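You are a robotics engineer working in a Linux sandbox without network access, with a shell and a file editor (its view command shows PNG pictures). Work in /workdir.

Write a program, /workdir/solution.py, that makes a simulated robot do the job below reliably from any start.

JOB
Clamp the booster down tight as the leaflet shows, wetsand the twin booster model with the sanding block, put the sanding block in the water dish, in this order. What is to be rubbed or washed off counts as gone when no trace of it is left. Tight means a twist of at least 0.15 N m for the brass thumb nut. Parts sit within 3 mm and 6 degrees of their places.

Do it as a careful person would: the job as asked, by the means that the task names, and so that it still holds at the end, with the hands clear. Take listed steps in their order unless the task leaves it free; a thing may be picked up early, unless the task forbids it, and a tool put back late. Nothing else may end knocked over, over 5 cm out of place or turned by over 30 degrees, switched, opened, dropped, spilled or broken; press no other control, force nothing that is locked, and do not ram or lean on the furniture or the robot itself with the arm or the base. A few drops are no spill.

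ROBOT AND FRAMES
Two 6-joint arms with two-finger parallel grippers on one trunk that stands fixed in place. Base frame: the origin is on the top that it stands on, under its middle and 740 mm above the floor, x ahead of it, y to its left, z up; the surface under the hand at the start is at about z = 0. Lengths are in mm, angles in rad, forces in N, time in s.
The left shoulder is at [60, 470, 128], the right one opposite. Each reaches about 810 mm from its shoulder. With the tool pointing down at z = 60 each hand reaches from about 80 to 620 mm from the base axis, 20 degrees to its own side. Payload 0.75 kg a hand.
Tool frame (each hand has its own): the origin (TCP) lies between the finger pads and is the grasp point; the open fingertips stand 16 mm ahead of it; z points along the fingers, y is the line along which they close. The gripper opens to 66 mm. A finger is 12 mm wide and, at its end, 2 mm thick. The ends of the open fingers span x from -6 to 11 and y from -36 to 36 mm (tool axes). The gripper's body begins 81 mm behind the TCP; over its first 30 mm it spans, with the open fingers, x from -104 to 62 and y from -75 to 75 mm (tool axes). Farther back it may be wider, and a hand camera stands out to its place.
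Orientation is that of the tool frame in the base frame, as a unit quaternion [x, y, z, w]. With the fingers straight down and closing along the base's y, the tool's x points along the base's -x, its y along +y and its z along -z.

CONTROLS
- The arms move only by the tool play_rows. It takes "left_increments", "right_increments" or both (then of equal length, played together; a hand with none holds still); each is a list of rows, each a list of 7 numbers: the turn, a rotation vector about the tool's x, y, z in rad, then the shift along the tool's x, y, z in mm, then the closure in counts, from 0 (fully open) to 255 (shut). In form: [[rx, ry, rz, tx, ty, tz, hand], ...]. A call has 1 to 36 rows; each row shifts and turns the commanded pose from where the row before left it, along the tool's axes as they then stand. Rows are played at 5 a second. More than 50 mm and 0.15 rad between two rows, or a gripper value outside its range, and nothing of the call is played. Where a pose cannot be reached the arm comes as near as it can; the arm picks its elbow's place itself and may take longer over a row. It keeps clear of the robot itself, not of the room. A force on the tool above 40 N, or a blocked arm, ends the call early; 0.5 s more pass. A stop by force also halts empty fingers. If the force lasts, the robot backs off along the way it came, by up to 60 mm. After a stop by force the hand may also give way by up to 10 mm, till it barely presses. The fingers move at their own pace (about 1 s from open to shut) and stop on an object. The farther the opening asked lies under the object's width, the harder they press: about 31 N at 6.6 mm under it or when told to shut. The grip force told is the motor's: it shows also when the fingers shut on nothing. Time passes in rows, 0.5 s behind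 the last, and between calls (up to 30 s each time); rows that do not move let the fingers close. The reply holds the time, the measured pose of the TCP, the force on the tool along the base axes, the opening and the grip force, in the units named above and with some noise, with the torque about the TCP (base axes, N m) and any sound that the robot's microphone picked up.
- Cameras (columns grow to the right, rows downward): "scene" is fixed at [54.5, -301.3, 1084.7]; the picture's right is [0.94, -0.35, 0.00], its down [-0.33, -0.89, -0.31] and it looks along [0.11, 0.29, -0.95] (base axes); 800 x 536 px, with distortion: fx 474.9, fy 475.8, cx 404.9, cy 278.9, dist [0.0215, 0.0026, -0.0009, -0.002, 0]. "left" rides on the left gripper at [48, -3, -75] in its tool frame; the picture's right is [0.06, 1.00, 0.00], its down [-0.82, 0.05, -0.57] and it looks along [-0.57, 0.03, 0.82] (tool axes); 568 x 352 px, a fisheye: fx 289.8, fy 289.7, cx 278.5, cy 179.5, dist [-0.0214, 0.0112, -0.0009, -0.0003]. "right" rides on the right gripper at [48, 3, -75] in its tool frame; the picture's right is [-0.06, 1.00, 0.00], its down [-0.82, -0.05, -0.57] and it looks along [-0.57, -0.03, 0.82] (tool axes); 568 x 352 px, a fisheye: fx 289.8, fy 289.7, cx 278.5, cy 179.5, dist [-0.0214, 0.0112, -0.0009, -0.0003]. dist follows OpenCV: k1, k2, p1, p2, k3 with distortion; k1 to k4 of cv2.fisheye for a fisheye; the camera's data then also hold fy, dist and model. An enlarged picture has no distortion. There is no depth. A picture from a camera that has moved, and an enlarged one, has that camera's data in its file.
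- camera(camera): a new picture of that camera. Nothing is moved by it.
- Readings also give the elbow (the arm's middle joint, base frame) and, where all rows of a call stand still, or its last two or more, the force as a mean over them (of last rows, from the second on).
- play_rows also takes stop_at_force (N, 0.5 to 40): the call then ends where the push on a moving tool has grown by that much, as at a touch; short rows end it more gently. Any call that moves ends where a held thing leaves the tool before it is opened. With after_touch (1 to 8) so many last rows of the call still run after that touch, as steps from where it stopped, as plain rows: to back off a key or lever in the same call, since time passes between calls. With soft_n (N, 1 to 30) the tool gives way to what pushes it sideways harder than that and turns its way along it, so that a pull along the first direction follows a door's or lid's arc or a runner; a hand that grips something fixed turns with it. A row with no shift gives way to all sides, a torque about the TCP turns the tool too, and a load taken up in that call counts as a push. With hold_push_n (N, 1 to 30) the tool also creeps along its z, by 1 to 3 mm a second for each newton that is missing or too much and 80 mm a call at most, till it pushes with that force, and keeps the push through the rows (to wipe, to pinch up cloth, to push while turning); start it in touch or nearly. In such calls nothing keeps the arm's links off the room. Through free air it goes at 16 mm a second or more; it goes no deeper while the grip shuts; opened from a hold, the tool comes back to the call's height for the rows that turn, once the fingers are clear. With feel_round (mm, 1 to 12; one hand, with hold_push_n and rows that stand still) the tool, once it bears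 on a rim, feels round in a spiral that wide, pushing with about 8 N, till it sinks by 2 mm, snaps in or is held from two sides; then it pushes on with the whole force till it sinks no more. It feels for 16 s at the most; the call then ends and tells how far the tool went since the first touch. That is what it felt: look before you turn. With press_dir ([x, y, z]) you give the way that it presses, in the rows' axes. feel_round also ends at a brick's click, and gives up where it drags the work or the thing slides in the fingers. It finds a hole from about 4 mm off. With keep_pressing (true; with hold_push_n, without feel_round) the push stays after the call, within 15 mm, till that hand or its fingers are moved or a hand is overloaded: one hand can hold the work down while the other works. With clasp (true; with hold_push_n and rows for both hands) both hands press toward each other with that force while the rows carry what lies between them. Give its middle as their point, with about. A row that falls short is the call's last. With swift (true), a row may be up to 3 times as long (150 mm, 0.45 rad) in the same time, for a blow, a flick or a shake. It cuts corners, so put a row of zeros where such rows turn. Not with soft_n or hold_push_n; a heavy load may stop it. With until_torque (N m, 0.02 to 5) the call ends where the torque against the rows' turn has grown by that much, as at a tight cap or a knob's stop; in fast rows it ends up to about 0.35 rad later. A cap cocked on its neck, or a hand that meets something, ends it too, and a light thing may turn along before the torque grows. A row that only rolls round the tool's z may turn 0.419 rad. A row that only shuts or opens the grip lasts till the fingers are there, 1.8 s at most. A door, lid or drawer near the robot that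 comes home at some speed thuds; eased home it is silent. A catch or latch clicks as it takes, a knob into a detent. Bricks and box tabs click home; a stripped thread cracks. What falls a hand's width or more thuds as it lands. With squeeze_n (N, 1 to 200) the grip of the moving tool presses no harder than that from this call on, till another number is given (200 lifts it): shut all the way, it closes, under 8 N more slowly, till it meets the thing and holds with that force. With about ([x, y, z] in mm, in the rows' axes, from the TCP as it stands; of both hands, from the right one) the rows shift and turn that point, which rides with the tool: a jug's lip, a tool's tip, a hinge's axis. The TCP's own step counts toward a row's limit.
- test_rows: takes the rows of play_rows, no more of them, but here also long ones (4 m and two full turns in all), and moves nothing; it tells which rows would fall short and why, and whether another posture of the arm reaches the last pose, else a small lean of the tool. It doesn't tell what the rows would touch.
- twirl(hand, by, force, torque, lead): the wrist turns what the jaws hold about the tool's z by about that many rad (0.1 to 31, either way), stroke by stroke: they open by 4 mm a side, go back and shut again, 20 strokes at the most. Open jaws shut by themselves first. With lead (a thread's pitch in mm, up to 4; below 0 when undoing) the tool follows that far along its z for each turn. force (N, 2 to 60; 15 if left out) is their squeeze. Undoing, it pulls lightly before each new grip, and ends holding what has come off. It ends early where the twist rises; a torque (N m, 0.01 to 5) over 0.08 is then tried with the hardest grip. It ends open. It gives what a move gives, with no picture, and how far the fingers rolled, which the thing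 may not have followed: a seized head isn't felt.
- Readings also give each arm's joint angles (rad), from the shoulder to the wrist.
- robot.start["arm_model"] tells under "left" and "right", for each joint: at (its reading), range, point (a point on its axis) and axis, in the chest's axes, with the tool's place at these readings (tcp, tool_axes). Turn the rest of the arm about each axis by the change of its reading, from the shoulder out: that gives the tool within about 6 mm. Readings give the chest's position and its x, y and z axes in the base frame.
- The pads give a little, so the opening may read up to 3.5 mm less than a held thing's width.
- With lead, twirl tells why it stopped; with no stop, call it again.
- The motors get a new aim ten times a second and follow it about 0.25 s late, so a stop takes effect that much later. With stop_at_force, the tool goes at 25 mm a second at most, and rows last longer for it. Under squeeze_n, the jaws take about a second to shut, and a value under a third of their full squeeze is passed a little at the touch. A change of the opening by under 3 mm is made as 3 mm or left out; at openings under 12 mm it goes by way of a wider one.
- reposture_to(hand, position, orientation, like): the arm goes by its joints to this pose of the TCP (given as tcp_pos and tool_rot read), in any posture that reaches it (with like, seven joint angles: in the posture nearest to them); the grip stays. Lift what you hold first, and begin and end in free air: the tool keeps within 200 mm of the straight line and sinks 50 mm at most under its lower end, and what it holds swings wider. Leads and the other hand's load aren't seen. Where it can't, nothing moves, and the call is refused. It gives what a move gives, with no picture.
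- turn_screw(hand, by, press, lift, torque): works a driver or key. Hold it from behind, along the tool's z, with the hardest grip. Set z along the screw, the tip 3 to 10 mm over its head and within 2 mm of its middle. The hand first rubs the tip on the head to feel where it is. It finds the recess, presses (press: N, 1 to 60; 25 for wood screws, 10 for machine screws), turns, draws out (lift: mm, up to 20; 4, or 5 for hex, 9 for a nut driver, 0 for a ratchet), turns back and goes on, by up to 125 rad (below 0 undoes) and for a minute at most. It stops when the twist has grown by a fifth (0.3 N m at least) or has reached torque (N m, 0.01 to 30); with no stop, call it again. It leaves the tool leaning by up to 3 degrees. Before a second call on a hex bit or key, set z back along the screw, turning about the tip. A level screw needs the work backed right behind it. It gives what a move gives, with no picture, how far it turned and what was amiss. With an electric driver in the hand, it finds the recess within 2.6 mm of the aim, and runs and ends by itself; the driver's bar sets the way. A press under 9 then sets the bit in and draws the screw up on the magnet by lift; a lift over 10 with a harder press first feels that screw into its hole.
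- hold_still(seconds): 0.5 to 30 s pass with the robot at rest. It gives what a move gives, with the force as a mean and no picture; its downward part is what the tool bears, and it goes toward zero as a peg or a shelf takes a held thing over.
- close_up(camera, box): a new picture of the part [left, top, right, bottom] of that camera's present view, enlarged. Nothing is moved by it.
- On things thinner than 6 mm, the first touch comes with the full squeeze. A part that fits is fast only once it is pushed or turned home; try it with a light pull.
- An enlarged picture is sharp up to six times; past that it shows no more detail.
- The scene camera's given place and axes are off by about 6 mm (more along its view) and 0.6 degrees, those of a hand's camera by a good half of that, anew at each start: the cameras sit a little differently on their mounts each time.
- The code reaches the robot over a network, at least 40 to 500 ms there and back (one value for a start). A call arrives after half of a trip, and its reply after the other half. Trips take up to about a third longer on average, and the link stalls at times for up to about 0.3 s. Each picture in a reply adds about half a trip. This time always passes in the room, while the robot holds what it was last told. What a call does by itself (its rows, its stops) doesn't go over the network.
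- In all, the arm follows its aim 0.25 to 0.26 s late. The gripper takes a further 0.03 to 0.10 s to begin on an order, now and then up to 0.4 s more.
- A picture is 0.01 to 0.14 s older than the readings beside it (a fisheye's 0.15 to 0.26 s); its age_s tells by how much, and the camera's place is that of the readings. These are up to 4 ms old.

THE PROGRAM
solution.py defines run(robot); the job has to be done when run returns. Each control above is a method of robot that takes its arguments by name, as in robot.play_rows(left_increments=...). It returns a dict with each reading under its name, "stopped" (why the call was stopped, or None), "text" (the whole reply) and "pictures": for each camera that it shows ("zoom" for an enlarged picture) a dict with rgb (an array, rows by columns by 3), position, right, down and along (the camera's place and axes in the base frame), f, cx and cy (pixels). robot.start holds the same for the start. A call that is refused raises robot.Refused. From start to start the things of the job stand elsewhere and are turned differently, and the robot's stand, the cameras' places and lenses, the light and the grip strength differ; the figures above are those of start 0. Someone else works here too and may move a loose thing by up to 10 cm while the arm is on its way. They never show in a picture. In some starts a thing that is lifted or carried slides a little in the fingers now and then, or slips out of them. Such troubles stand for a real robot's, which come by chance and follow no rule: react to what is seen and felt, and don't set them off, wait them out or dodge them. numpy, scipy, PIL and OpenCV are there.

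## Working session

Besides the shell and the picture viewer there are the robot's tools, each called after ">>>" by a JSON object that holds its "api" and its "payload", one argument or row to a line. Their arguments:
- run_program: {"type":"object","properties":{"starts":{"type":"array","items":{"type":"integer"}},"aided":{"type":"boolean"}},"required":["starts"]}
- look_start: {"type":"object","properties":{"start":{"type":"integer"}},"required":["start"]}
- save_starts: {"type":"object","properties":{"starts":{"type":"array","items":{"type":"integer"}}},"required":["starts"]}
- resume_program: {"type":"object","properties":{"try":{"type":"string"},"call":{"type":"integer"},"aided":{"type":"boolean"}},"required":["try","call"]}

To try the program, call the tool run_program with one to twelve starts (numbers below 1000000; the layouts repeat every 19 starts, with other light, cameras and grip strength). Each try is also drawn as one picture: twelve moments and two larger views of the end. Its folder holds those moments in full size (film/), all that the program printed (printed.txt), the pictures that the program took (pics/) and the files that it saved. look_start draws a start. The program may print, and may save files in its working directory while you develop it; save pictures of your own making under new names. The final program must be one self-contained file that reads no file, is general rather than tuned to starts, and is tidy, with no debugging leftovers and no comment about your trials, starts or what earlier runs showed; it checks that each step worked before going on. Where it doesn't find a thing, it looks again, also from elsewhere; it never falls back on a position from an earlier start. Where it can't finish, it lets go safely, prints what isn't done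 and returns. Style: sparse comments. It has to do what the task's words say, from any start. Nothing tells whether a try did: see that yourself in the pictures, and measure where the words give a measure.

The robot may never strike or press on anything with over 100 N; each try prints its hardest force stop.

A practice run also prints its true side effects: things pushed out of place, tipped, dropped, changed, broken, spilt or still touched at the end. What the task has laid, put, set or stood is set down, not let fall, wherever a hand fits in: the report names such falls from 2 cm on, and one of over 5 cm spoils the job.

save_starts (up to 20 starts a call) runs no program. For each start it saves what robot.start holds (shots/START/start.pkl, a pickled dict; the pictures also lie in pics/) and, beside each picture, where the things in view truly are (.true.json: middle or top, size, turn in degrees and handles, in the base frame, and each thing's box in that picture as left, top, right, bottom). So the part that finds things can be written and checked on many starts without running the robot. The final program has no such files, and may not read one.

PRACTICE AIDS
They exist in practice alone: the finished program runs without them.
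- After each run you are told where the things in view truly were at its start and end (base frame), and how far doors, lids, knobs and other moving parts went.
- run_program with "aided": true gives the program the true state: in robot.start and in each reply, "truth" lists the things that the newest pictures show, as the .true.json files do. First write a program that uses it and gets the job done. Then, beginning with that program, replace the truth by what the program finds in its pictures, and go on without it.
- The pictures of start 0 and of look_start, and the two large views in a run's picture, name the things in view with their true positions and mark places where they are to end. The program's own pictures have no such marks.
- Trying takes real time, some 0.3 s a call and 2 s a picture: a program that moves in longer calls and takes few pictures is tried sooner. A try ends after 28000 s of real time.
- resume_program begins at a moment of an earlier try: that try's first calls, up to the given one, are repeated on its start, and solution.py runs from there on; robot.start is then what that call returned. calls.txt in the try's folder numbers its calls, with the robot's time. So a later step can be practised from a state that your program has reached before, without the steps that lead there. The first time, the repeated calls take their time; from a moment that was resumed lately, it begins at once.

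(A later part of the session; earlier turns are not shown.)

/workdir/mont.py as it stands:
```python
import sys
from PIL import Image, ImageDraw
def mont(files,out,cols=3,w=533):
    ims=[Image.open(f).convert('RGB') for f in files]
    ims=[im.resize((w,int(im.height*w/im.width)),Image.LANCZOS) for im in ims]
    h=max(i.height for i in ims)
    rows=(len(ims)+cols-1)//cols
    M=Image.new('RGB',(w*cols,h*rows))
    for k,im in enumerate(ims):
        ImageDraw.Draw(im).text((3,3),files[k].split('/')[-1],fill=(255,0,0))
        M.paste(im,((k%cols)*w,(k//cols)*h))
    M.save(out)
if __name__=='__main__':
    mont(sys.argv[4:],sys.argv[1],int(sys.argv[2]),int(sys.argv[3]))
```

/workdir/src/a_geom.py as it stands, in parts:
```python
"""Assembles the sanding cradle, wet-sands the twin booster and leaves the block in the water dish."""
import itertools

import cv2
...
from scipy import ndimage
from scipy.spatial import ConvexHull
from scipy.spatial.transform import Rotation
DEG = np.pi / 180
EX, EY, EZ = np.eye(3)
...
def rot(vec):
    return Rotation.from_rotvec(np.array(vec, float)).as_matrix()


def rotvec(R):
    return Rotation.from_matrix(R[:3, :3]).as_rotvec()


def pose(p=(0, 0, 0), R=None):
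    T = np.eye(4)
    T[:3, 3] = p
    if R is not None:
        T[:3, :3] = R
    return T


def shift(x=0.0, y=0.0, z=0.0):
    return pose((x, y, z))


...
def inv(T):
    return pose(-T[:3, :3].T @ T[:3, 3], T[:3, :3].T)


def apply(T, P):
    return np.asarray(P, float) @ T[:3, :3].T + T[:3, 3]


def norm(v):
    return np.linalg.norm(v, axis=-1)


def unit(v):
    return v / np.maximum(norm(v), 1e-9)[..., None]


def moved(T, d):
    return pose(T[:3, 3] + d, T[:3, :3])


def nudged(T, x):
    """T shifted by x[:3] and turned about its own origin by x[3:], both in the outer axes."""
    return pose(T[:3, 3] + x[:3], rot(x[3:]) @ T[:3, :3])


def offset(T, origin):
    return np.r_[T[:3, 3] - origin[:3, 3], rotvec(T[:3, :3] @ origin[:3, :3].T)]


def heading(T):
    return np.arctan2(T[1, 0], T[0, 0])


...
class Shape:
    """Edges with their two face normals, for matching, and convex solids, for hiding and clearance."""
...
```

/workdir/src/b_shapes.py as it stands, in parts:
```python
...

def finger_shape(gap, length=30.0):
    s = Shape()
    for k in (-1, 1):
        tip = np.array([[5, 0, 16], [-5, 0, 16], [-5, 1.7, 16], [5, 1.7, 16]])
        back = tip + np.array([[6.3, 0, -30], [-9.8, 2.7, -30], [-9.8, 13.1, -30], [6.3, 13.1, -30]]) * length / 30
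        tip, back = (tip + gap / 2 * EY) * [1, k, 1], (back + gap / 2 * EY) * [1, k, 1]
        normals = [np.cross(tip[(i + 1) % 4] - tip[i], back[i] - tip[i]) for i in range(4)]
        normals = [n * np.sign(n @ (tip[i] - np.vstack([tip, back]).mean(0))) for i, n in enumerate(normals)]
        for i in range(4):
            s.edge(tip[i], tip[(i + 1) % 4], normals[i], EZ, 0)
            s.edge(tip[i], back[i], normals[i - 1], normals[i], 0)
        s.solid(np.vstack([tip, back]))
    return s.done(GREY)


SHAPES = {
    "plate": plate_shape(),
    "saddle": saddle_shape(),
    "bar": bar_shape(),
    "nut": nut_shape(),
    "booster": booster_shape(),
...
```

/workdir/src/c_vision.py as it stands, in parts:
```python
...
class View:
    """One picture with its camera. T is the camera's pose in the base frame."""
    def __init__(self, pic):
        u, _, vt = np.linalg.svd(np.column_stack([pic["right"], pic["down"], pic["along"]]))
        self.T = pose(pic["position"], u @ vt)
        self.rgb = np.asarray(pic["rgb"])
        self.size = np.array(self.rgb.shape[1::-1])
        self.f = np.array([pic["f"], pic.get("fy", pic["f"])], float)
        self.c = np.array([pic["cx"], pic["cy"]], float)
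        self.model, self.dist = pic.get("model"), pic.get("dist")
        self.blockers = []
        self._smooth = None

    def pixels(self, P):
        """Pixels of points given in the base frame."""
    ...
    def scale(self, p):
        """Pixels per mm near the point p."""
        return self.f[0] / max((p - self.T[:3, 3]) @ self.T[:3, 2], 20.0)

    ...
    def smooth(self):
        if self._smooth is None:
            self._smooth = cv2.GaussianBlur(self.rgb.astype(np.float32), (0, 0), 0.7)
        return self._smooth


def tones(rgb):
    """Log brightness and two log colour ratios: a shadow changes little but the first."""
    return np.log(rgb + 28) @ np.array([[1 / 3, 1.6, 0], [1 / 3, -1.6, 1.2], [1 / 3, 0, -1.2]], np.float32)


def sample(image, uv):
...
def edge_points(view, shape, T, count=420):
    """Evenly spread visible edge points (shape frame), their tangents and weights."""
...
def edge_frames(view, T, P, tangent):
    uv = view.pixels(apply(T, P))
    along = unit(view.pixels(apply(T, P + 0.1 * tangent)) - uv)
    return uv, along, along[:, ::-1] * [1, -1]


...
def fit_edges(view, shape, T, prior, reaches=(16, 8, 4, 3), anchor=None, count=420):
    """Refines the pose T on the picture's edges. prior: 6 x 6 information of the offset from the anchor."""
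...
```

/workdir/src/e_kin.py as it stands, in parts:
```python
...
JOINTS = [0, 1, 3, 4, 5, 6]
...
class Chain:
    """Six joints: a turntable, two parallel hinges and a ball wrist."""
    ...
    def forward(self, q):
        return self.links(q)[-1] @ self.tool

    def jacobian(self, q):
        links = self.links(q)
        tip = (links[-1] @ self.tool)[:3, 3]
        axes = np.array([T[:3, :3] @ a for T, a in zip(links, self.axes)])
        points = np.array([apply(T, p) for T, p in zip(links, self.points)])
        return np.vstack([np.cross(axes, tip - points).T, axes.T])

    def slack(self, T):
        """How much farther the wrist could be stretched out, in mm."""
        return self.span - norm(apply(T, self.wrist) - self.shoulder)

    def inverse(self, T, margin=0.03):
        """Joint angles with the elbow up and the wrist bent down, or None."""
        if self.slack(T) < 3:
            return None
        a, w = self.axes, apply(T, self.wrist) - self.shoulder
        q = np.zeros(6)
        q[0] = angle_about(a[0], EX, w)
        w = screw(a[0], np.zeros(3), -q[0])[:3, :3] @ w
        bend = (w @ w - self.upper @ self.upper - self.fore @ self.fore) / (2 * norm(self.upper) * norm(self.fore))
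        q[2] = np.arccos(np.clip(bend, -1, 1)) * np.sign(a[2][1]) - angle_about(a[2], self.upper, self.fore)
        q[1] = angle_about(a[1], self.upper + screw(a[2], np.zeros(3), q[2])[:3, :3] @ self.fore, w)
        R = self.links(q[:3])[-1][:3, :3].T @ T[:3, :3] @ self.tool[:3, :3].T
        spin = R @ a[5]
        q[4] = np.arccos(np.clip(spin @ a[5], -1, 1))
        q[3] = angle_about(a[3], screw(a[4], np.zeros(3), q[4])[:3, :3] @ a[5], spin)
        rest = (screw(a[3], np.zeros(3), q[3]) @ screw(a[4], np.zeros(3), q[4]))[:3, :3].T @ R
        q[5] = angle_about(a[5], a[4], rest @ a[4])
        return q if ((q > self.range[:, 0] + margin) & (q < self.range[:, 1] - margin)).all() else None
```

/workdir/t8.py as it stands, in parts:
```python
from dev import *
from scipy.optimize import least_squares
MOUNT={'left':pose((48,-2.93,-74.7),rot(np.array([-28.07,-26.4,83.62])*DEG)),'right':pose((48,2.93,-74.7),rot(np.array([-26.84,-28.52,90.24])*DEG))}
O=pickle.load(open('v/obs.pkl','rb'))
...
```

```bash
cd /workdir; python - <<'E'
import glob,json
for f in sorted(glob.glob('runs/00[4-6]_start1/pics/*.json'))[:26]:
    j=json.load(open(f));print(f[5:],{k:(j[k] if not isinstance(j[k],list) else [round(x,3) for x in j[k]]) for k in j if k in('along','f','cx','cy','box','position')})
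E
grep -n "close_up" runs/00[4-6]_start1/calls.txt | head -12 | cut -c1-200
python - <<'E'
import json,numpy as np
for s in range(19):
    t={x['name']:x for x in json.load(open(f'/workdir/shots/{s}/pics/000_scene.true.json'))['things']}
    p=t['cradle plate'];c=np.array(p['centre'][:2]);a=np.radians(p['yaw']);d=np.array([np.cos(a),np.sin(a)])*95
    f=lambda q:tuple(int(np.linalg.norm(q-[60,y])) for y in (470,-470))
    print(s,c,p['yaw'],f(c-d),f(c),f(c+d),'booster',t.get('twin booster model',{}).get('centre'))
E
```

```text
004_start1/pics/000_left.json {'position': [279.9, 128.8, 298.6], 'along': [0.568, 0.041, -0.822], 'f': 289.8, 'cx': 278.5, 'cy': 179.5}
004_start1/pics/000_right.json {'position': [271.3, -147.6, 299.0], 'along': [0.569, -0.043, -0.821], 'f': 289.8, 'cx': 278.5, 'cy': 179.5}
004_start1/pics/000_scene.json {'position': [111.9, 17.3, 1075.3], 'along': [0.14, -0.068, -0.988], 'f': 558.0, 'cx': 404.9, 'cy': 278.9}
004_start1/pics/002_scene.json {'position': [111.9, 17.3, 1075.3], 'along': [0.14, -0.068, -0.988], 'f': 558.0, 'cx': 404.9, 'cy': 278.9}
004_start1/pics/003_zoom.json {'position': [111.9, 17.3, 1075.3], 'along': [0.14, -0.068, -0.988], 'f': 3023.0, 'cx': 1377.2, 'cy': 1250.5}
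004_start1/pics/004_zoom.json {'position': [111.9, 17.3, 1075.3], 'along': [0.14, -0.068, -0.988], 'f': 3028.0, 'cx': 1094.1, 'cy': 1376.6}
004_start1/pics/005_zoom.json {'position': [111.9, 17.3, 1075.3], 'along': [0.14, -0.068, -0.988], 'f': 3035.6, 'cx': 814.9, 'cy': 1504.0}
004_start1/pics/006_zoom.json {'position': [111.9, 17.3, 1075.3], 'along': [0.14, -0.068, -0.988], 'f': 3949.6, 'cx': 574.1, 'cy': 1957.5}
004_start1/pics/007_zoom.json {'position': [111.9, 17.3, 1075.3], 'along': [0.14, -0.068, -0.988], 'f': 3013.0, 'cx': 1188.9, 'cy': 912.0}
004_start1/pics/008_zoom.json {'position': [111.9, 17.3, 1075.3], 'along': [0.14, -0.068, -0.988], 'f': 3018.0, 'cx': 932.1, 'cy': 1031.8}
004_start1/pics/009_zoom.json {'position': [111.9, 17.3, 1075.3], 'along': [0.14, -0.068, -0.988], 'f': 3020.5, 'cx': 679.4, 'cy': 1145.7}
004_start1/pics/010_zoom.json {'position': [111.9, 17.3, 1075.3], 'along': [0.14, -0.068, -0.988], 'f': 3028.0, 'cx': 426.1, 'cy': 1261.0}
005_start1/pics/000_left.json {'position': [279.9, 128.8, 298.6], 'along': [0.568, 0.041, -0.822], 'f': 289.8, 'cx': 278.5, 'cy': 179.5}
005_start1/pics/000_right.json {'position': [271.3, -147.6, 299.0], 'along': [0.569, -0.043, -0.821], 'f': 289.8, 'cx': 278.5, 'cy': 179.5}
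005_start1/pics/000_scene.json {'position': [111.9, 17.3, 1075.3], 'along': [0.14, -0.068, -0.988], 'f': 558.0, 'cx': 404.9, 'cy': 278.9}
005_start1/pics/003_left.json {'position': [351.7, 194.4, 229.6], 'along': [0.579, 0.032, -0.815], 'f': 289.8, 'cx': 278.5, 'cy': 179.5}
005_start1/pics/004_zoom.json {'position': [351.7, 194.4, 229.5], 'along': [0.579, 0.032, -0.815], 'f': 330.8, 'cx': 271.8, 'cy': 359.6}
005_start1/pics/007_left.json {'position': [375.1, 195.7, 170.5], 'along': [0.577, 0.027, -0.816], 'f': 289.8, 'cx': 278.5, 'cy': 179.5}
005_start1/pics/009_zoom.json {'position': [375.1, 195.8, 170.5], 'along': [0.577, 0.027, -0.816], 'f': 601.6, 'cx': 555.2, 'cy': 478.4}
005_start1/pics/010_zoom.json {'position': [375.1, 195.8, 170.5], 'along': [0.577, 0.027, -0.816], 'f': 577.7, 'cx': -11.2, 'cy': 475.9}
005_start1/pics/011_zoom.json {'position': [375.1, 195.8, 170.5], 'along': [0.577, 0.027, -0.816], 'f': 1266.6, 'cx': 276.6, 'cy': 653.8}
005_start1/pics/039_left.json {'position': [194.7, 171.3, 140.9], 'along': [0.579, 0.027, -0.815], 'f': 289.8, 'cx': 278.5, 'cy': 179.5}
005_start1/pics/040_zoom.json {'position': [194.7, 171.3, 140.9], 'along': [0.579, 0.027, -0.815], 'f': 523.7, 'cx': 267.5, 'cy': 349.7}
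005_start1/pics/045_left.json {'position': [263.2, 267.5, 100.3], 'along': [0.036, -0.871, -0.489], 'f': 289.8, 'cx': 278.5, 'cy': 179.5}
005_start1/pics/046_zoom.json {'position': [263.2, 267.5, 100.2], 'along': [0.036, -0.871, -0.489], 'f': 523.7, 'cx': 267.5, 'cy': 349.7}
005_start1/pics/052_left.json {'position': [72.7, 263.5, 95.5], 'along': [0.76, -0.431, -0.487], 'f': 289.8, 'cx': 278.5, 'cy': 179.5}
runs/004_start1/calls.txt:3:3 2.7 s close_up
runs/004_start1/calls.txt:4:4 2.8 s close_up
runs/004_start1/calls.txt:5:5 2.9 s close_up
runs/004_start1/calls.txt:6:6 3.0 s close_up
runs/004_start1/calls.txt:7:7 3.0 s close_up
runs/004_start1/calls.txt:8:8 3.1 s close_up
runs/004_start1/calls.txt:9:9 3.2 s close_up
runs/004_start1/calls.txt:10:10 3.3 s close_up
runs/005_start1/calls.txt:4:4 2.8 s close_up
runs/005_start1/calls.txt:8:8 5.1 s close_up
runs/005_start1/calls.txt:9:9 5.2 s close_up
runs/005_start1/calls.txt:10:10 5.3 s close_up
0 [ 321. -135.] 0.0 (627, 373) (658, 424) (701, 488) booster [428.0, 178.0, 24.0]
1 [ 275. -152.] 1.0 (635, 338) (658, 383) (693, 445) booster [425.0, 200.0, 24.0]
2 [260.   0.] -90.0 (425, 599) (510, 510) (599, 425) booster [375.0, 250.0, 24.0]
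3 [ 313. -120.] -172.0 (673, 502) (641, 431) (623, 372) booster [425.0, 100.0, 24.0]
4 [250. -13.] -157.0 (525, 566) (519, 494) (530, 432) booster [375.0, 250.0, 24.0]
5 [294. -62.] -90.0 (495, 554) (581, 470) (669, 390) booster [411.0, 187.0, 24.0]
6 [ 281. -225.] -171.0 (749, 408) (729, 329) (721, 262) booster [425.0, 100.0, 24.0]
7 [ 310. -150.] -90.0 (581, 484) (668, 406) (757, 336) booster [425.0, 100.0, 24.0]
8 [316. -88.] 21.0 (615, 386) (613, 459) (627, 540) booster [425.0, 200.0, 24.0]
9 [317. -89.] 151.0 (694, 477) (615, 459) (541, 461) booster [425.0, 200.0, 24.0]
10 [271. -73.] 27.0 (599, 375) (582, 449) (580, 530) booster [420.0, 210.0, 24.0]
11 [ 308. -132.] -90.0 (564, 498) (651, 419) (739, 347) booster [421.0, 119.0, 24.0]
12 [ 274. -123.] 168.0 (685, 448) (630, 407) (585, 386) booster [425.0, 200.0, 24.0]
13 [310.   0.] -90.0 (450, 617) (532, 532) (617, 450) booster [425.0, 250.0, 24.0]
14 [269. -61.] -149.0 (562, 542) (570, 459) (593, 382) booster [425.0, 200.0, 24.0]
15 [296. -70.] -90.0 (503, 548) (589, 464) (677, 385) booster [425.0, 200.0, 24.0]
16 [288. -71.] 167.0 (647, 495) (587, 459) (536, 441) booster [425.0, 200.0, 24.0]
17 [310. -50.] -90.0 (493, 572) (576, 488) (663, 410) booster [425.0, 200.0, 24.0]
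18 [310. -50.] -90.0 (493, 572) (576, 488) (663, 410) booster [425.0, 200.0, 24.0]
```

>>> {"api": "save_starts", "payload": {
  "starts": [19,20,21,38,39,40]
}}

```text
shots/19: start.pkl, pics/000_scene.true.json, pics/000_right.true.json, pics/000_left.true.json
shots/20: start.pkl, pics/000_scene.true.json, pics/000_right.true.json, pics/000_left.true.json
shots/21: start.pkl, pics/000_scene.true.json, pics/000_right.true.json, pics/000_left.true.json
shots/38: start.pkl, pics/000_scene.true.json, pics/000_right.true.json, pics/000_left.true.json
shots/39: start.pkl, pics/000_scene.true.json, pics/000_right.true.json, pics/000_left.true.json
shots/40: start.pkl, pics/000_scene.true.json, pics/000_right.true.json, pics/000_left.true.json
```

```bash
cd /workdir; python - <<'E'
import json,numpy as np
for s in (0,19,38,1,20,39,2,21,40):
    T=json.load(open(f'/workdir/shots/{s}/pics/000_scene.true.json'))['things']
    j=json.load(open(f'/workdir/shots/{s}/pics/000_scene.json'))
    print(s,j['position'],j['f'],[(t['name'].split()[-1],*[int(v) for v in t['centre'][:2]],t['tilt']) for t in T if 'centre' in t][:11])
E
python mont.py v/m.png 4 480 $(for s in 2 3 4 5 6 7 8 9 10 11 12 13 14 15 16 17; do echo shots/$s/pics/000_scene.png; done)
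```

```text
0 [54.5, -301.3, 1084.7] 474.9 [('plate', 321, -135, 0), ('model', 428, 178, 0), ('saddle', 311, 134, 0), ('saddle', 101, 61, 0), ('saddle', 78, 324, 0), ('bar', 63, 177, 0), ('bar', 255, 324, 6), ('nut', 460, -252, 0), ('nut', 448, -316, 0), ('block', 307, -284, 0), ('board', 362, -72, 0)]
19 [-54.7, -447.8, 1389.4] 683.0 [('plate', 321, -135, 0), ('model', 428, 178, 0), ('saddle', 311, 134, 0), ('saddle', 101, 61, 0), ('saddle', 78, 324, 0), ('bar', 63, 177, 0), ('bar', 255, 324, 6), ('nut', 460, -252, 0), ('nut', 448, -316, 0), ('block', 307, -284, 0), ('board', 362, -72, 0)]
38 [15.8, -192.3, 1105.0] 450.6 [('plate', 321, -135, 0), ('model', 428, 178, 0), ('saddle', 311, 134, 0), ('saddle', 101, 61, 0), ('saddle', 78, 324, 0), ('bar', 63, 177, 0), ('bar', 255, 324, 6), ('nut', 460, -252, 0), ('nut', 448, -316, 0), ('block', 307, -284, 0), ('board', 362, -72, 0)]
1 [111.9, 17.3, 1075.3] 558.0 [('plate', 275, -152, 1), ('model', 425, 200, 0), ('saddle', 242, 98, 0), ('saddle', 265, 174, 0), ('saddle', 272, 239, 0), ('bar', 155, 215, 0), ('bar', 243, 351, 6), ('nut', 487, 4, 0), ('nut', 425, -386, 0), ('block', 120, -261, 0), ('board', 360, -50, 0)]
20 [-73.6, -127.5, 1013.7] 576.9 [('plate', 275, -152, 1), ('model', 425, 200, 0), ('saddle', 242, 98, 0), ('saddle', 265, 174, 0), ('saddle', 272, 239, 0), ('bar', 155, 215, 0), ('bar', 243, 351, 6), ('nut', 487, 4, 0), ('nut', 425, -386, 0), ('block', 120, -261, 0), ('board', 360, -50, 0)]
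39 [-61.5, 74.1, 1391.6] 732.7 [('plate', 275, -152, 1), ('model', 425, 200, 0), ('saddle', 242, 98, 0), ('saddle', 265, 174, 0), ('saddle', 272, 239, 0), ('bar', 155, 215, 0), ('bar', 243, 351, 6), ('nut', 487, 4, 0), ('nut', 425, -386, 0), ('block', 120, -261, 0), ('board', 360, -50, 0)]
2 [-8.0, -228.9, 1058.3] 563.7 [('plate', 260, 0, 0), ('model', 375, 250, 0), ('saddle', 135, 103, 10), ('saddle', 71, -88, 0), ('saddle', 137, 244, 12), ('bar', 72, 233, 0), ('bar', 233, 419, 90), ('nut', 407, 19, 0), ('nut', 357, -373, 0), ('block', 126, -190, 11), ('board', 310, 0, 0)]
21 [20.3, 34.0, 1099.6] 581.7 [('plate', 260, 0, 0), ('model', 375, 250, 0), ('saddle', 135, 103, 10), ('saddle', 71, -88, 0), ('saddle', 137, 244, 12), ('bar', 72, 233, 0), ('bar', 233, 419, 90), ('nut', 407, 19, 0), ('nut', 357, -373, 0), ('block', 126, -190, 11), ('board', 310, 0, 0)]
40 [53.5, -61.3, 1101.3] 546.9 [('plate', 260, 0, 0), ('model', 375, 250, 0), ('saddle', 135, 103, 10), ('saddle', 71, -88, 0), ('saddle', 137, 244, 12), ('bar', 71, 233, 0), ('bar', 233, 419, 90), ('nut', 407, 19, 0), ('nut', 357, -373, 0), ('block', 126, -190, 11), ('board', 310, 0, 0)]
```

View /workdir/v/m.png

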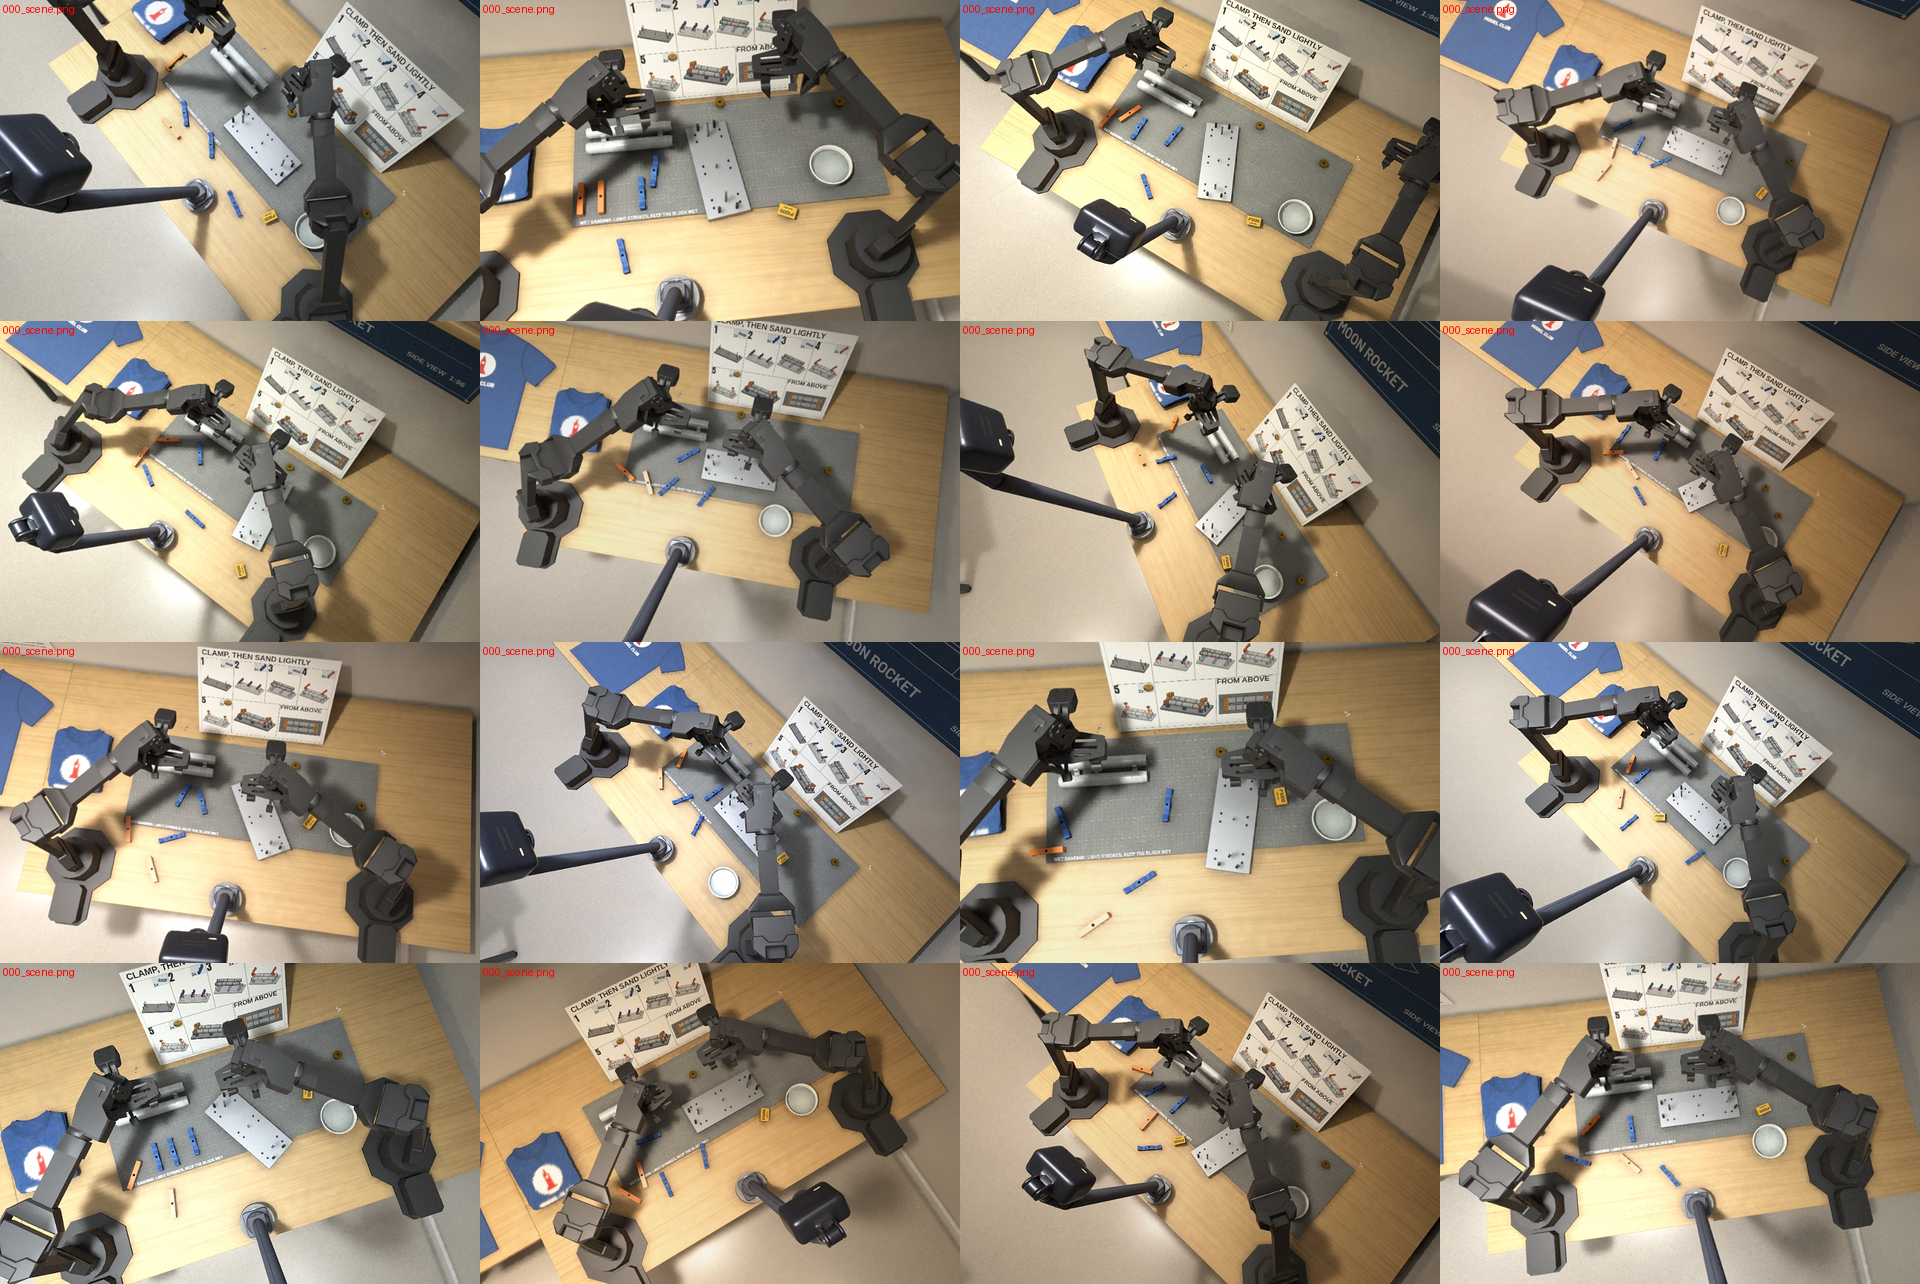

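```bash
cd /workdir; python - <<'E'
import pickle,numpy as np
s=pickle.load(open('shots/1/start.pkl','rb'))
print(s.keys());print(s['arm_model']['right']['range']);print(s['arm_model']['right']['axis'])
print({k:v for k,v in s['pictures']['left'].items() if k!='rgb'})
E
cat > src/d_search.py <<'E'


def edge_maps(view, gains, zoom):
    """How clear an edge of each of eight directions lies at or next to each pixel of the resized picture."""
    small = cv2.resize(view.rgb, None, fx=zoom, fy=zoom, interpolation=cv2.INTER_AREA if zoom < 1 else cv2.INTER_LINEAR)
    tone = tones(cv2.GaussianBlur(small.astype(np.float32), (0, 0), 0.7)) * gains
    gx, gy = (cv2.Sobel(tone, cv2.CV_32F, *d, ksize=3, scale=0.25) for d in ((1, 0), (0, 1)))
    xx, xy, yy = (gx * gx).sum(2), (gx * gy).sum(2), (gy * gy).sum(2)
    angles = np.arange(8, dtype=np.float32) * np.pi / 8
    steps = [np.sqrt(np.abs(c * c * xx + 2 * c * s * xy + s * s * yy)) for c, s in zip(np.cos(angles), np.sin(angles))]
    maps = []
    for k in range(8):
        strength = np.maximum(steps[k] - steps[k - 4] - 0.012, 0) ** 2
        maps.append(cv2.GaussianBlur(strength / (strength + 0.07 ** 2), (0, 0), 0.6))
    return np.pad(maps, ((0, 0), (1, 1), (1, 1)))


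def sweep(view, shape, starts, mm, keep=4):
    """The best matches among level shifts of the poses in starts, by up to mm."""
    step = max(1.3, mm / 24)
    zoom = min(1.5 / (step * view.scale(starts[0][:3, 3])), 1.0)
    maps = view.maps(shape.gains, zoom)
    line = np.arange(-(mm // step), mm // step + 1) * step
    shifts = np.stack(np.meshgrid(line, line, 0.0), -1).reshape(-1, 3)
    found = []
    for T in starts:
        P, tangent, weight = edge_points(view, shape, T, 150)
        if len(P) < 12:
            continue
        across = edge_frames(view, T, P, tangent)[2]
        way = np.round(np.arctan2(across[:, 1], across[:, 0]) * 8 / np.pi).astype(int) % 8
        uv = np.round((view.pixels(apply(T, P) + shifts[:, None]) + 0.5) * zoom + 0.5).astype(int)
        uv = np.clip(uv, 0, np.array(maps.shape[:0:-1]) - 1)
        score = (maps[way, uv[..., 1], uv[..., 0]] @ weight / weight.sum()).reshape(len(line), -1)
        peaks = np.flatnonzero(score == ndimage.maximum_filter(score, 5))
        found += [(score.flat[i], moved(T, shifts[i])) for i in peaks[np.argsort(-score.flat[peaks])[:keep]]]
    return [T for _, T in sorted(found, key=lambda item: -item[0])[:keep]]


def turned(T, degrees, step=3.0):
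    """T turned about the vertical in steps, by up to so many degrees either way."""
    count = int(np.ceil(degrees / step))
    return [nudged(T, np.r_[0, 0, 0, 0, 0, k * step * DEG]) for k in sorted(range(-count, count + 1), key=abs)]


def best_fit(view, shape, starts, prior, anchor=None, shakes=4):
    """The best edge fit from the starts, and from poses scattered round the leader."""
    px = view.scale(starts[0][:3, 3])
    reaches = [int(np.clip(mm * px, least, 22)) for mm, least in ((4, 6), (2, 4), (1, 3), (0.6, 3))]
    fits = [(fit_edges(view, shape, T, prior, reaches, anchor), T) for T in starts]
    best, start = max(fits, key=lambda item: item[0].score)
    noise = np.random.default_rng(0)
    spread = np.minimum(np.sqrt(np.diag(np.linalg.inv(prior))), [1.5, 1.5, 2.5, 0.06, 0.06, 0.03])
    for _ in range(shakes):
        fit = fit_edges(view, shape, nudged(best.T, noise.normal(0, spread)), prior, reaches[1:],
                        start if anchor is None else anchor)
        best = max(best, fit, key=lambda item: item.score)
    return best
E
python - <<'E'
s=open('/workdir/src/c_vision.py').read()
s=s.replace("        self._smooth = None\n\n    def pixels","        self._smooth, self._maps = None, {}\n\n    def pixels")
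s=s.replace("        return self._smooth\n","""        return self._smooth

    def maps(self, gains, zoom):
        key = (*gains, zoom)
        if key not in self._maps:
            self._maps[key] = edge_maps(self, gains, zoom)
        return self._maps[key]
""")
open('/workdir/src/c_vision.py','w').write(s)
E
```

```text
dict_keys(['stopped', 'text', 't', 'left_tcp_pos', 'left_tool_rot', 'left_force', 'left_wrist_torque', 'left_finger_gap', 'left_grip_force', 'left_joint angles', 'left_elbow', 'right_tcp_pos', 'right_tool_rot', 'right_force', 'right_wrist_torque', 'right_finger_gap', 'right_grip_force', 'right_joint angles', 'right_elbow', 'chest position', 'chest axes', 'pictures', 'arm_model'])
[[-3.05433, 3.05433], [-1.81514, 1.22173], [0.0, 0.0], [0.03491, 3.10669], [-3.05433, 3.05433], [-1.8326, 2.19911], [-3.05433, 3.05433]]
[[0.0, 0.0, 1.0], [-0.7774, 0.629, 0.0], [0.0, 0.0, 0.0], [-0.7774, 0.629, 0.0], [0.6285, 0.7768, 0.0393], [-0.7774, 0.629, -0.0008], [-0.0091, -0.0125, -0.9999]]
{'position': array([279.9, 128.8, 298.6]), 'right': array([-0.0551,  0.9984,  0.0118]), 'down': array([0.821 , 0.0386, 0.5696]), 'along': array([ 0.5682,  0.041 , -0.8218]), 'f': 289.8, 'cx': 278.5, 'cy': 179.5, 'fy': 289.7, 'dist': array([-0.0214,  0.0112, -0.0009, -0.0003]), 'model': 'fisheye', 'age_s': 0.217}
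```

```bash
cd /workdir; python - <<'E'
s=open('/workdir/src/e_kin.py').read()
s=s.replace('''    def inverse(self, T, margin=0.03):
        """Joint angles with the elbow up and the wrist bent down, or None."""
        if self.slack(T) < 3:
            return None
''','''    def refine(self, q, T):
        """The joint angles next to q that give the pose T."""
        weights = np.array([1, 1, 1, 200, 200, 200])
        for _ in range(2):
            J = self.jacobian(q) * weights[:, None]
            q = q + np.linalg.solve(J.T @ J + 10 * np.eye(6), J.T @ (offset(T, self.forward(q)) * weights))
        return q

    def inverse(self, T):
        """Joint angles with the elbow up and the wrist bent down, for a pose within reach."""
''')
s=s.replace("        return q if ((q > self.range[:, 0] + margin) & (q < self.range[:, 1] - margin)).all() else None\n","        return q\n")
open('/workdir/src/e_kin.py','w').write(s)
s=open('/workdir/src/a_geom.py').read()
s=s.replace("from scipy.spatial import ConvexHull","from scipy.optimize import least_squares\nfrom scipy.spatial import ConvexHull")
s=s.replace('''def heading(T):''','''def between(A, B, count):
    """Evenly spaced poses from A (left out) to B."""
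    return [nudged(A, offset(B, A) * k / count) for k in range(1, count + 1)]


def heading(T):''')
open('/workdir/src/a_geom.py','w').write(s)
s=open('/workdir/src/b_shapes.py').read()
s=s.replace('''def finger_shape(gap, length=30.0):
    s = Shape()''','''@functools.lru_cache
def finger_shape(gap, length=97.0):
    s = Shape()''')
open('/workdir/src/b_shapes.py','w').write(s)
s=open('/workdir/src/a_geom.py').read()
s=s.replace("import itertools\n","import functools\nimport itertools\n")
open('/workdir/src/a_geom.py','w').write(s)
E
cat > src/f_hand.py <<'E'


# ---------------------------------------------------------------- one arm with its gripper and camera

MOUNTS = {"left": pose((48, -2.93, -74.7), rot(np.array([-28.07, -26.4, 83.62]) * DEG)),
          "right": pose((48, 2.93, -74.7), rot(np.array([-26.84, -28.52, 90.24]) * DEG))}
FINGERS = shift(3.2)
FULL_OPENING = 66.0
FRICTION = np.array([3, 11, 7, 2.5, 4, 4]) * 1e-3
BODY = Shape().box(-104, 62, -75, 75, -190, -81).box(28, 78, -25, 25, -100, -58).done()


class Mishap(Exception):
    """A step did not go as planned."""


def hand_points(gap):
    """Points on the fingers and the body, in the tool frame."""
    depth = np.array([0, 4, 9, 15, 22, 30, 42, 56, 75, 97])[:, None, None] / 97
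    fingers = [c[:4] + (c[4:] - c[:4]) * depth for c in finger_shape(round(gap)).corners]
    underside = np.stack(np.meshgrid(np.linspace(-104, 62, 7), np.linspace(-75, 75, 7), -81.0), -1)
    return np.vstack([apply(FINGERS, np.reshape(fingers, (-1, 3))), underside.reshape(-1, 3), BODY.points])


class Hand:
    """Poses are true ones: the joints' zero errors and the camera's mount are corrected here."""

    def __init__(self, robot, side):
        self.robot, self.side = robot, side
        self.sign = 1 if side == "left" else -1
        self.chain = Chain(robot.start["arm_model"][side], shift(z=robot.start["chest position"][2]))
        self.lens = View(robot.start["pictures"][side])
        self.mount, self.error = MOUNTS[side], np.zeros(6)
        self.sag, self.way = np.array([0, 4, 0, 0, 2, 0]) * 1e-3, np.zeros(6)
        self.closure = 0
        self.load, self.hold = None, None
        self.note(robot.start)
        self.aim, self.aim_known = self.read, False

    def note(self, reply):
        position, quaternion, angles, self.gap, self.force = (
            reply[f"{self.side}_{key}"] for key in ("tcp_pos", "tool_rot", "joint angles", "finger_gap", "force"))
        self.read = pose(position, Rotation.from_quat(quaternion).as_matrix())
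        self.q = self.chain.refine(np.array(angles)[JOINTS], self.read)
        self.reply = reply

    @property
    def T(self):
        return self.chain.forward(self.q + self.error)

    def joints(self, T, slack=3.0, margin=0.02):
        """The joint readings that put the tool at T, or None."""
        if self.chain.slack(T) < slack:
            return None
        q = self.chain.inverse(T) - self.error
        low, high = self.chain.range.T
        return q if (q > low + margin).all() and (q < high - margin).all() and q[4] > 0.1 + margin else None

    def lifted(self, T, height):
        """T raised, and drawn in toward the shoulder as far as the reach asks for."""
        T = moved(T, height * EZ)
        arm = apply(T, self.chain.wrist) - self.chain.shoulder
        most = np.sqrt(max((self.chain.span - 6) ** 2 - arm[2] ** 2, 0))
        return moved(T, -unit(arm * [1, 1, 0]) * max(norm(arm[:2]) - most, 0))

    def rows_to(self, T):
        step = offset(T, self.aim)
        rows = []
        for point in between(self.aim, T, int(max(norm(step[:3]) / 48, norm(step[3:]) / 0.145)) + 1):
            change, self.aim = inv(self.aim) @ point, point
            rows.append([*map(float, rotvec(change)), *map(float, change[:3, 3]), self.closure])
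        return rows

    def send(self, rows, **options):
        """Plays the rows. False where they ended early."""
        for i in range(0, len(rows), 36):
            self.note(self.robot.play_rows(**{f"{self.side}_increments": rows[i:i + 36]}, **options))
            dbg_call(self, options)  #dbg
            if self.reply["stopped"] or "short" in self.reply["text"]:
                self.aim, self.way = self.read, np.zeros(6)
                self.aim_known = "is now the measured" in self.reply["text"]
                return False
        return True

    def follow(self, path, free=True, **options):
        """Goes through the joint readings in path, leading each joint by its friction."""
        rows, anchor = [], self.q - 0.002 * self.way
        for q in path:
            anchor = np.clip(anchor, q - 0.002, q + 0.002)
            self.way = (q - anchor) / 0.002
            rows += self.rows_to(self.chain.forward(q - self.sag + FRICTION * self.way))
        done = self.send(rows + self.rows_to(self.aim), **options)
        if done and free:
            self.sag = np.clip(self.sag + 0.7 * (self.q - path[-1]), -0.05, 0.05)
        return done

    def line(self, goal, step=15.0, free=True, **options):
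        """Goes straight to the goal in rows of that many mm. False where it was stopped."""
        way = offset(goal, self.T)
        count = int(max(norm(way[:3]) / step, norm(way[3:]) / 0.08)) + 1
        path = [self.joints(T, 1, 0) for T in between(self.T, goal, count)]
        if any(q is None for q in path) or np.abs(np.diff([self.q] + path, axis=0)).max() > 0.6:
            raise Mishap(f"the {self.side} arm cannot go straight there")
        return self.follow(path, free, **options)

    def move(self, goal, step=15.0):
        if not self.line(goal, step):
            raise Mishap(f"the {self.side} arm was stopped on its way")

    def settle(self, goal, mm=0.5, tries=6):
        """Takes out what friction leaves; small turns are left to the wrist, which moves in jerks."""
        for _ in range(tries):
            miss = offset(goal, self.T)
            if norm(miss[3:]) > 0.012:
                self.move(goal)
            elif norm(miss[:3] * [1, 1, 0.4]) > mm:
                self.follow([self.q + np.r_[np.linalg.solve(self.chain.jacobian(self.q)[:3, :3], miss[:3]), 0, 0, 0]])
            else:
                break
        dbg('settle', _, offset(self.T, goal) * [1, 1, 1, 57, 57, 57])  #dbg

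    def resync(self):
        """Makes the commanded pose known again after the robot has changed it by itself."""
        if not self.aim_known:
            self.note(self.robot.reposture_to(
                hand=self.side, position=self.aim[:3, 3].tolist(), like=list(self.reply[f"{self.side}_joint angles"]),
                orientation=Rotation.from_matrix(self.aim[:3, :3]).as_quat().tolist()))
            self.aim_known = True

    def open(self, width):
        self.closure = int(np.clip(255 * (1 - width / FULL_OPENING), 0, 255))
        self.send(self.rows_to(self.aim))

    def shut(self, squeeze=200):
        self.closure = 255
        self.send(self.rows_to(self.aim), squeeze_n=squeeze)
        self.send(self.rows_to(self.aim) * 2)

    def look(self, points):
        """An enlarged picture of the part of the camera's view that holds the points."""
        self.lens.T = self.T @ self.mount
        uv = np.clip(self.lens.pixels(points), (50, 0), self.lens.size - (50, 0))
        middle, half = (uv.min(0) + uv.max(0)) / 2, np.maximum(np.ptp(uv, axis=0) / 2 + 6, 45)
        box = np.clip([middle - half, middle + half], 0, self.lens.size).ravel()
        view = View(self.robot.close_up(camera=self.side, box=[int(v) for v in box])["pictures"]["zoom"])
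        view.q = self.chain.refine(self.q, view.T @ inv(MOUNTS[self.side]))
        view.tool = self.chain.forward(view.q + self.error)
        view.T = view.tool @ self.mount
        view.blockers = [(finger_shape(round(self.gap)), view.tool @ FINGERS, 1.0)]
        dbg_view(view)  #dbg
        return view
E
cat > src/g_world.py <<'E'


# ---------------------------------------------------------------- what stands where

class Thing:
    def __init__(self, kind, T):
        self.kind, self.shape, self.T = kind, SHAPES[kind], T
        self.doubt = 12.0
        self.seat = None

    @property
    def centre(self):
        return apply(self.T, self.shape.centre)

    def outline(self, grow=0.0):
        return apply(self.T, list(itertools.product(*zip(self.shape.lo - grow, self.shape.hi + grow))))
E
```

```text
(no output)
```

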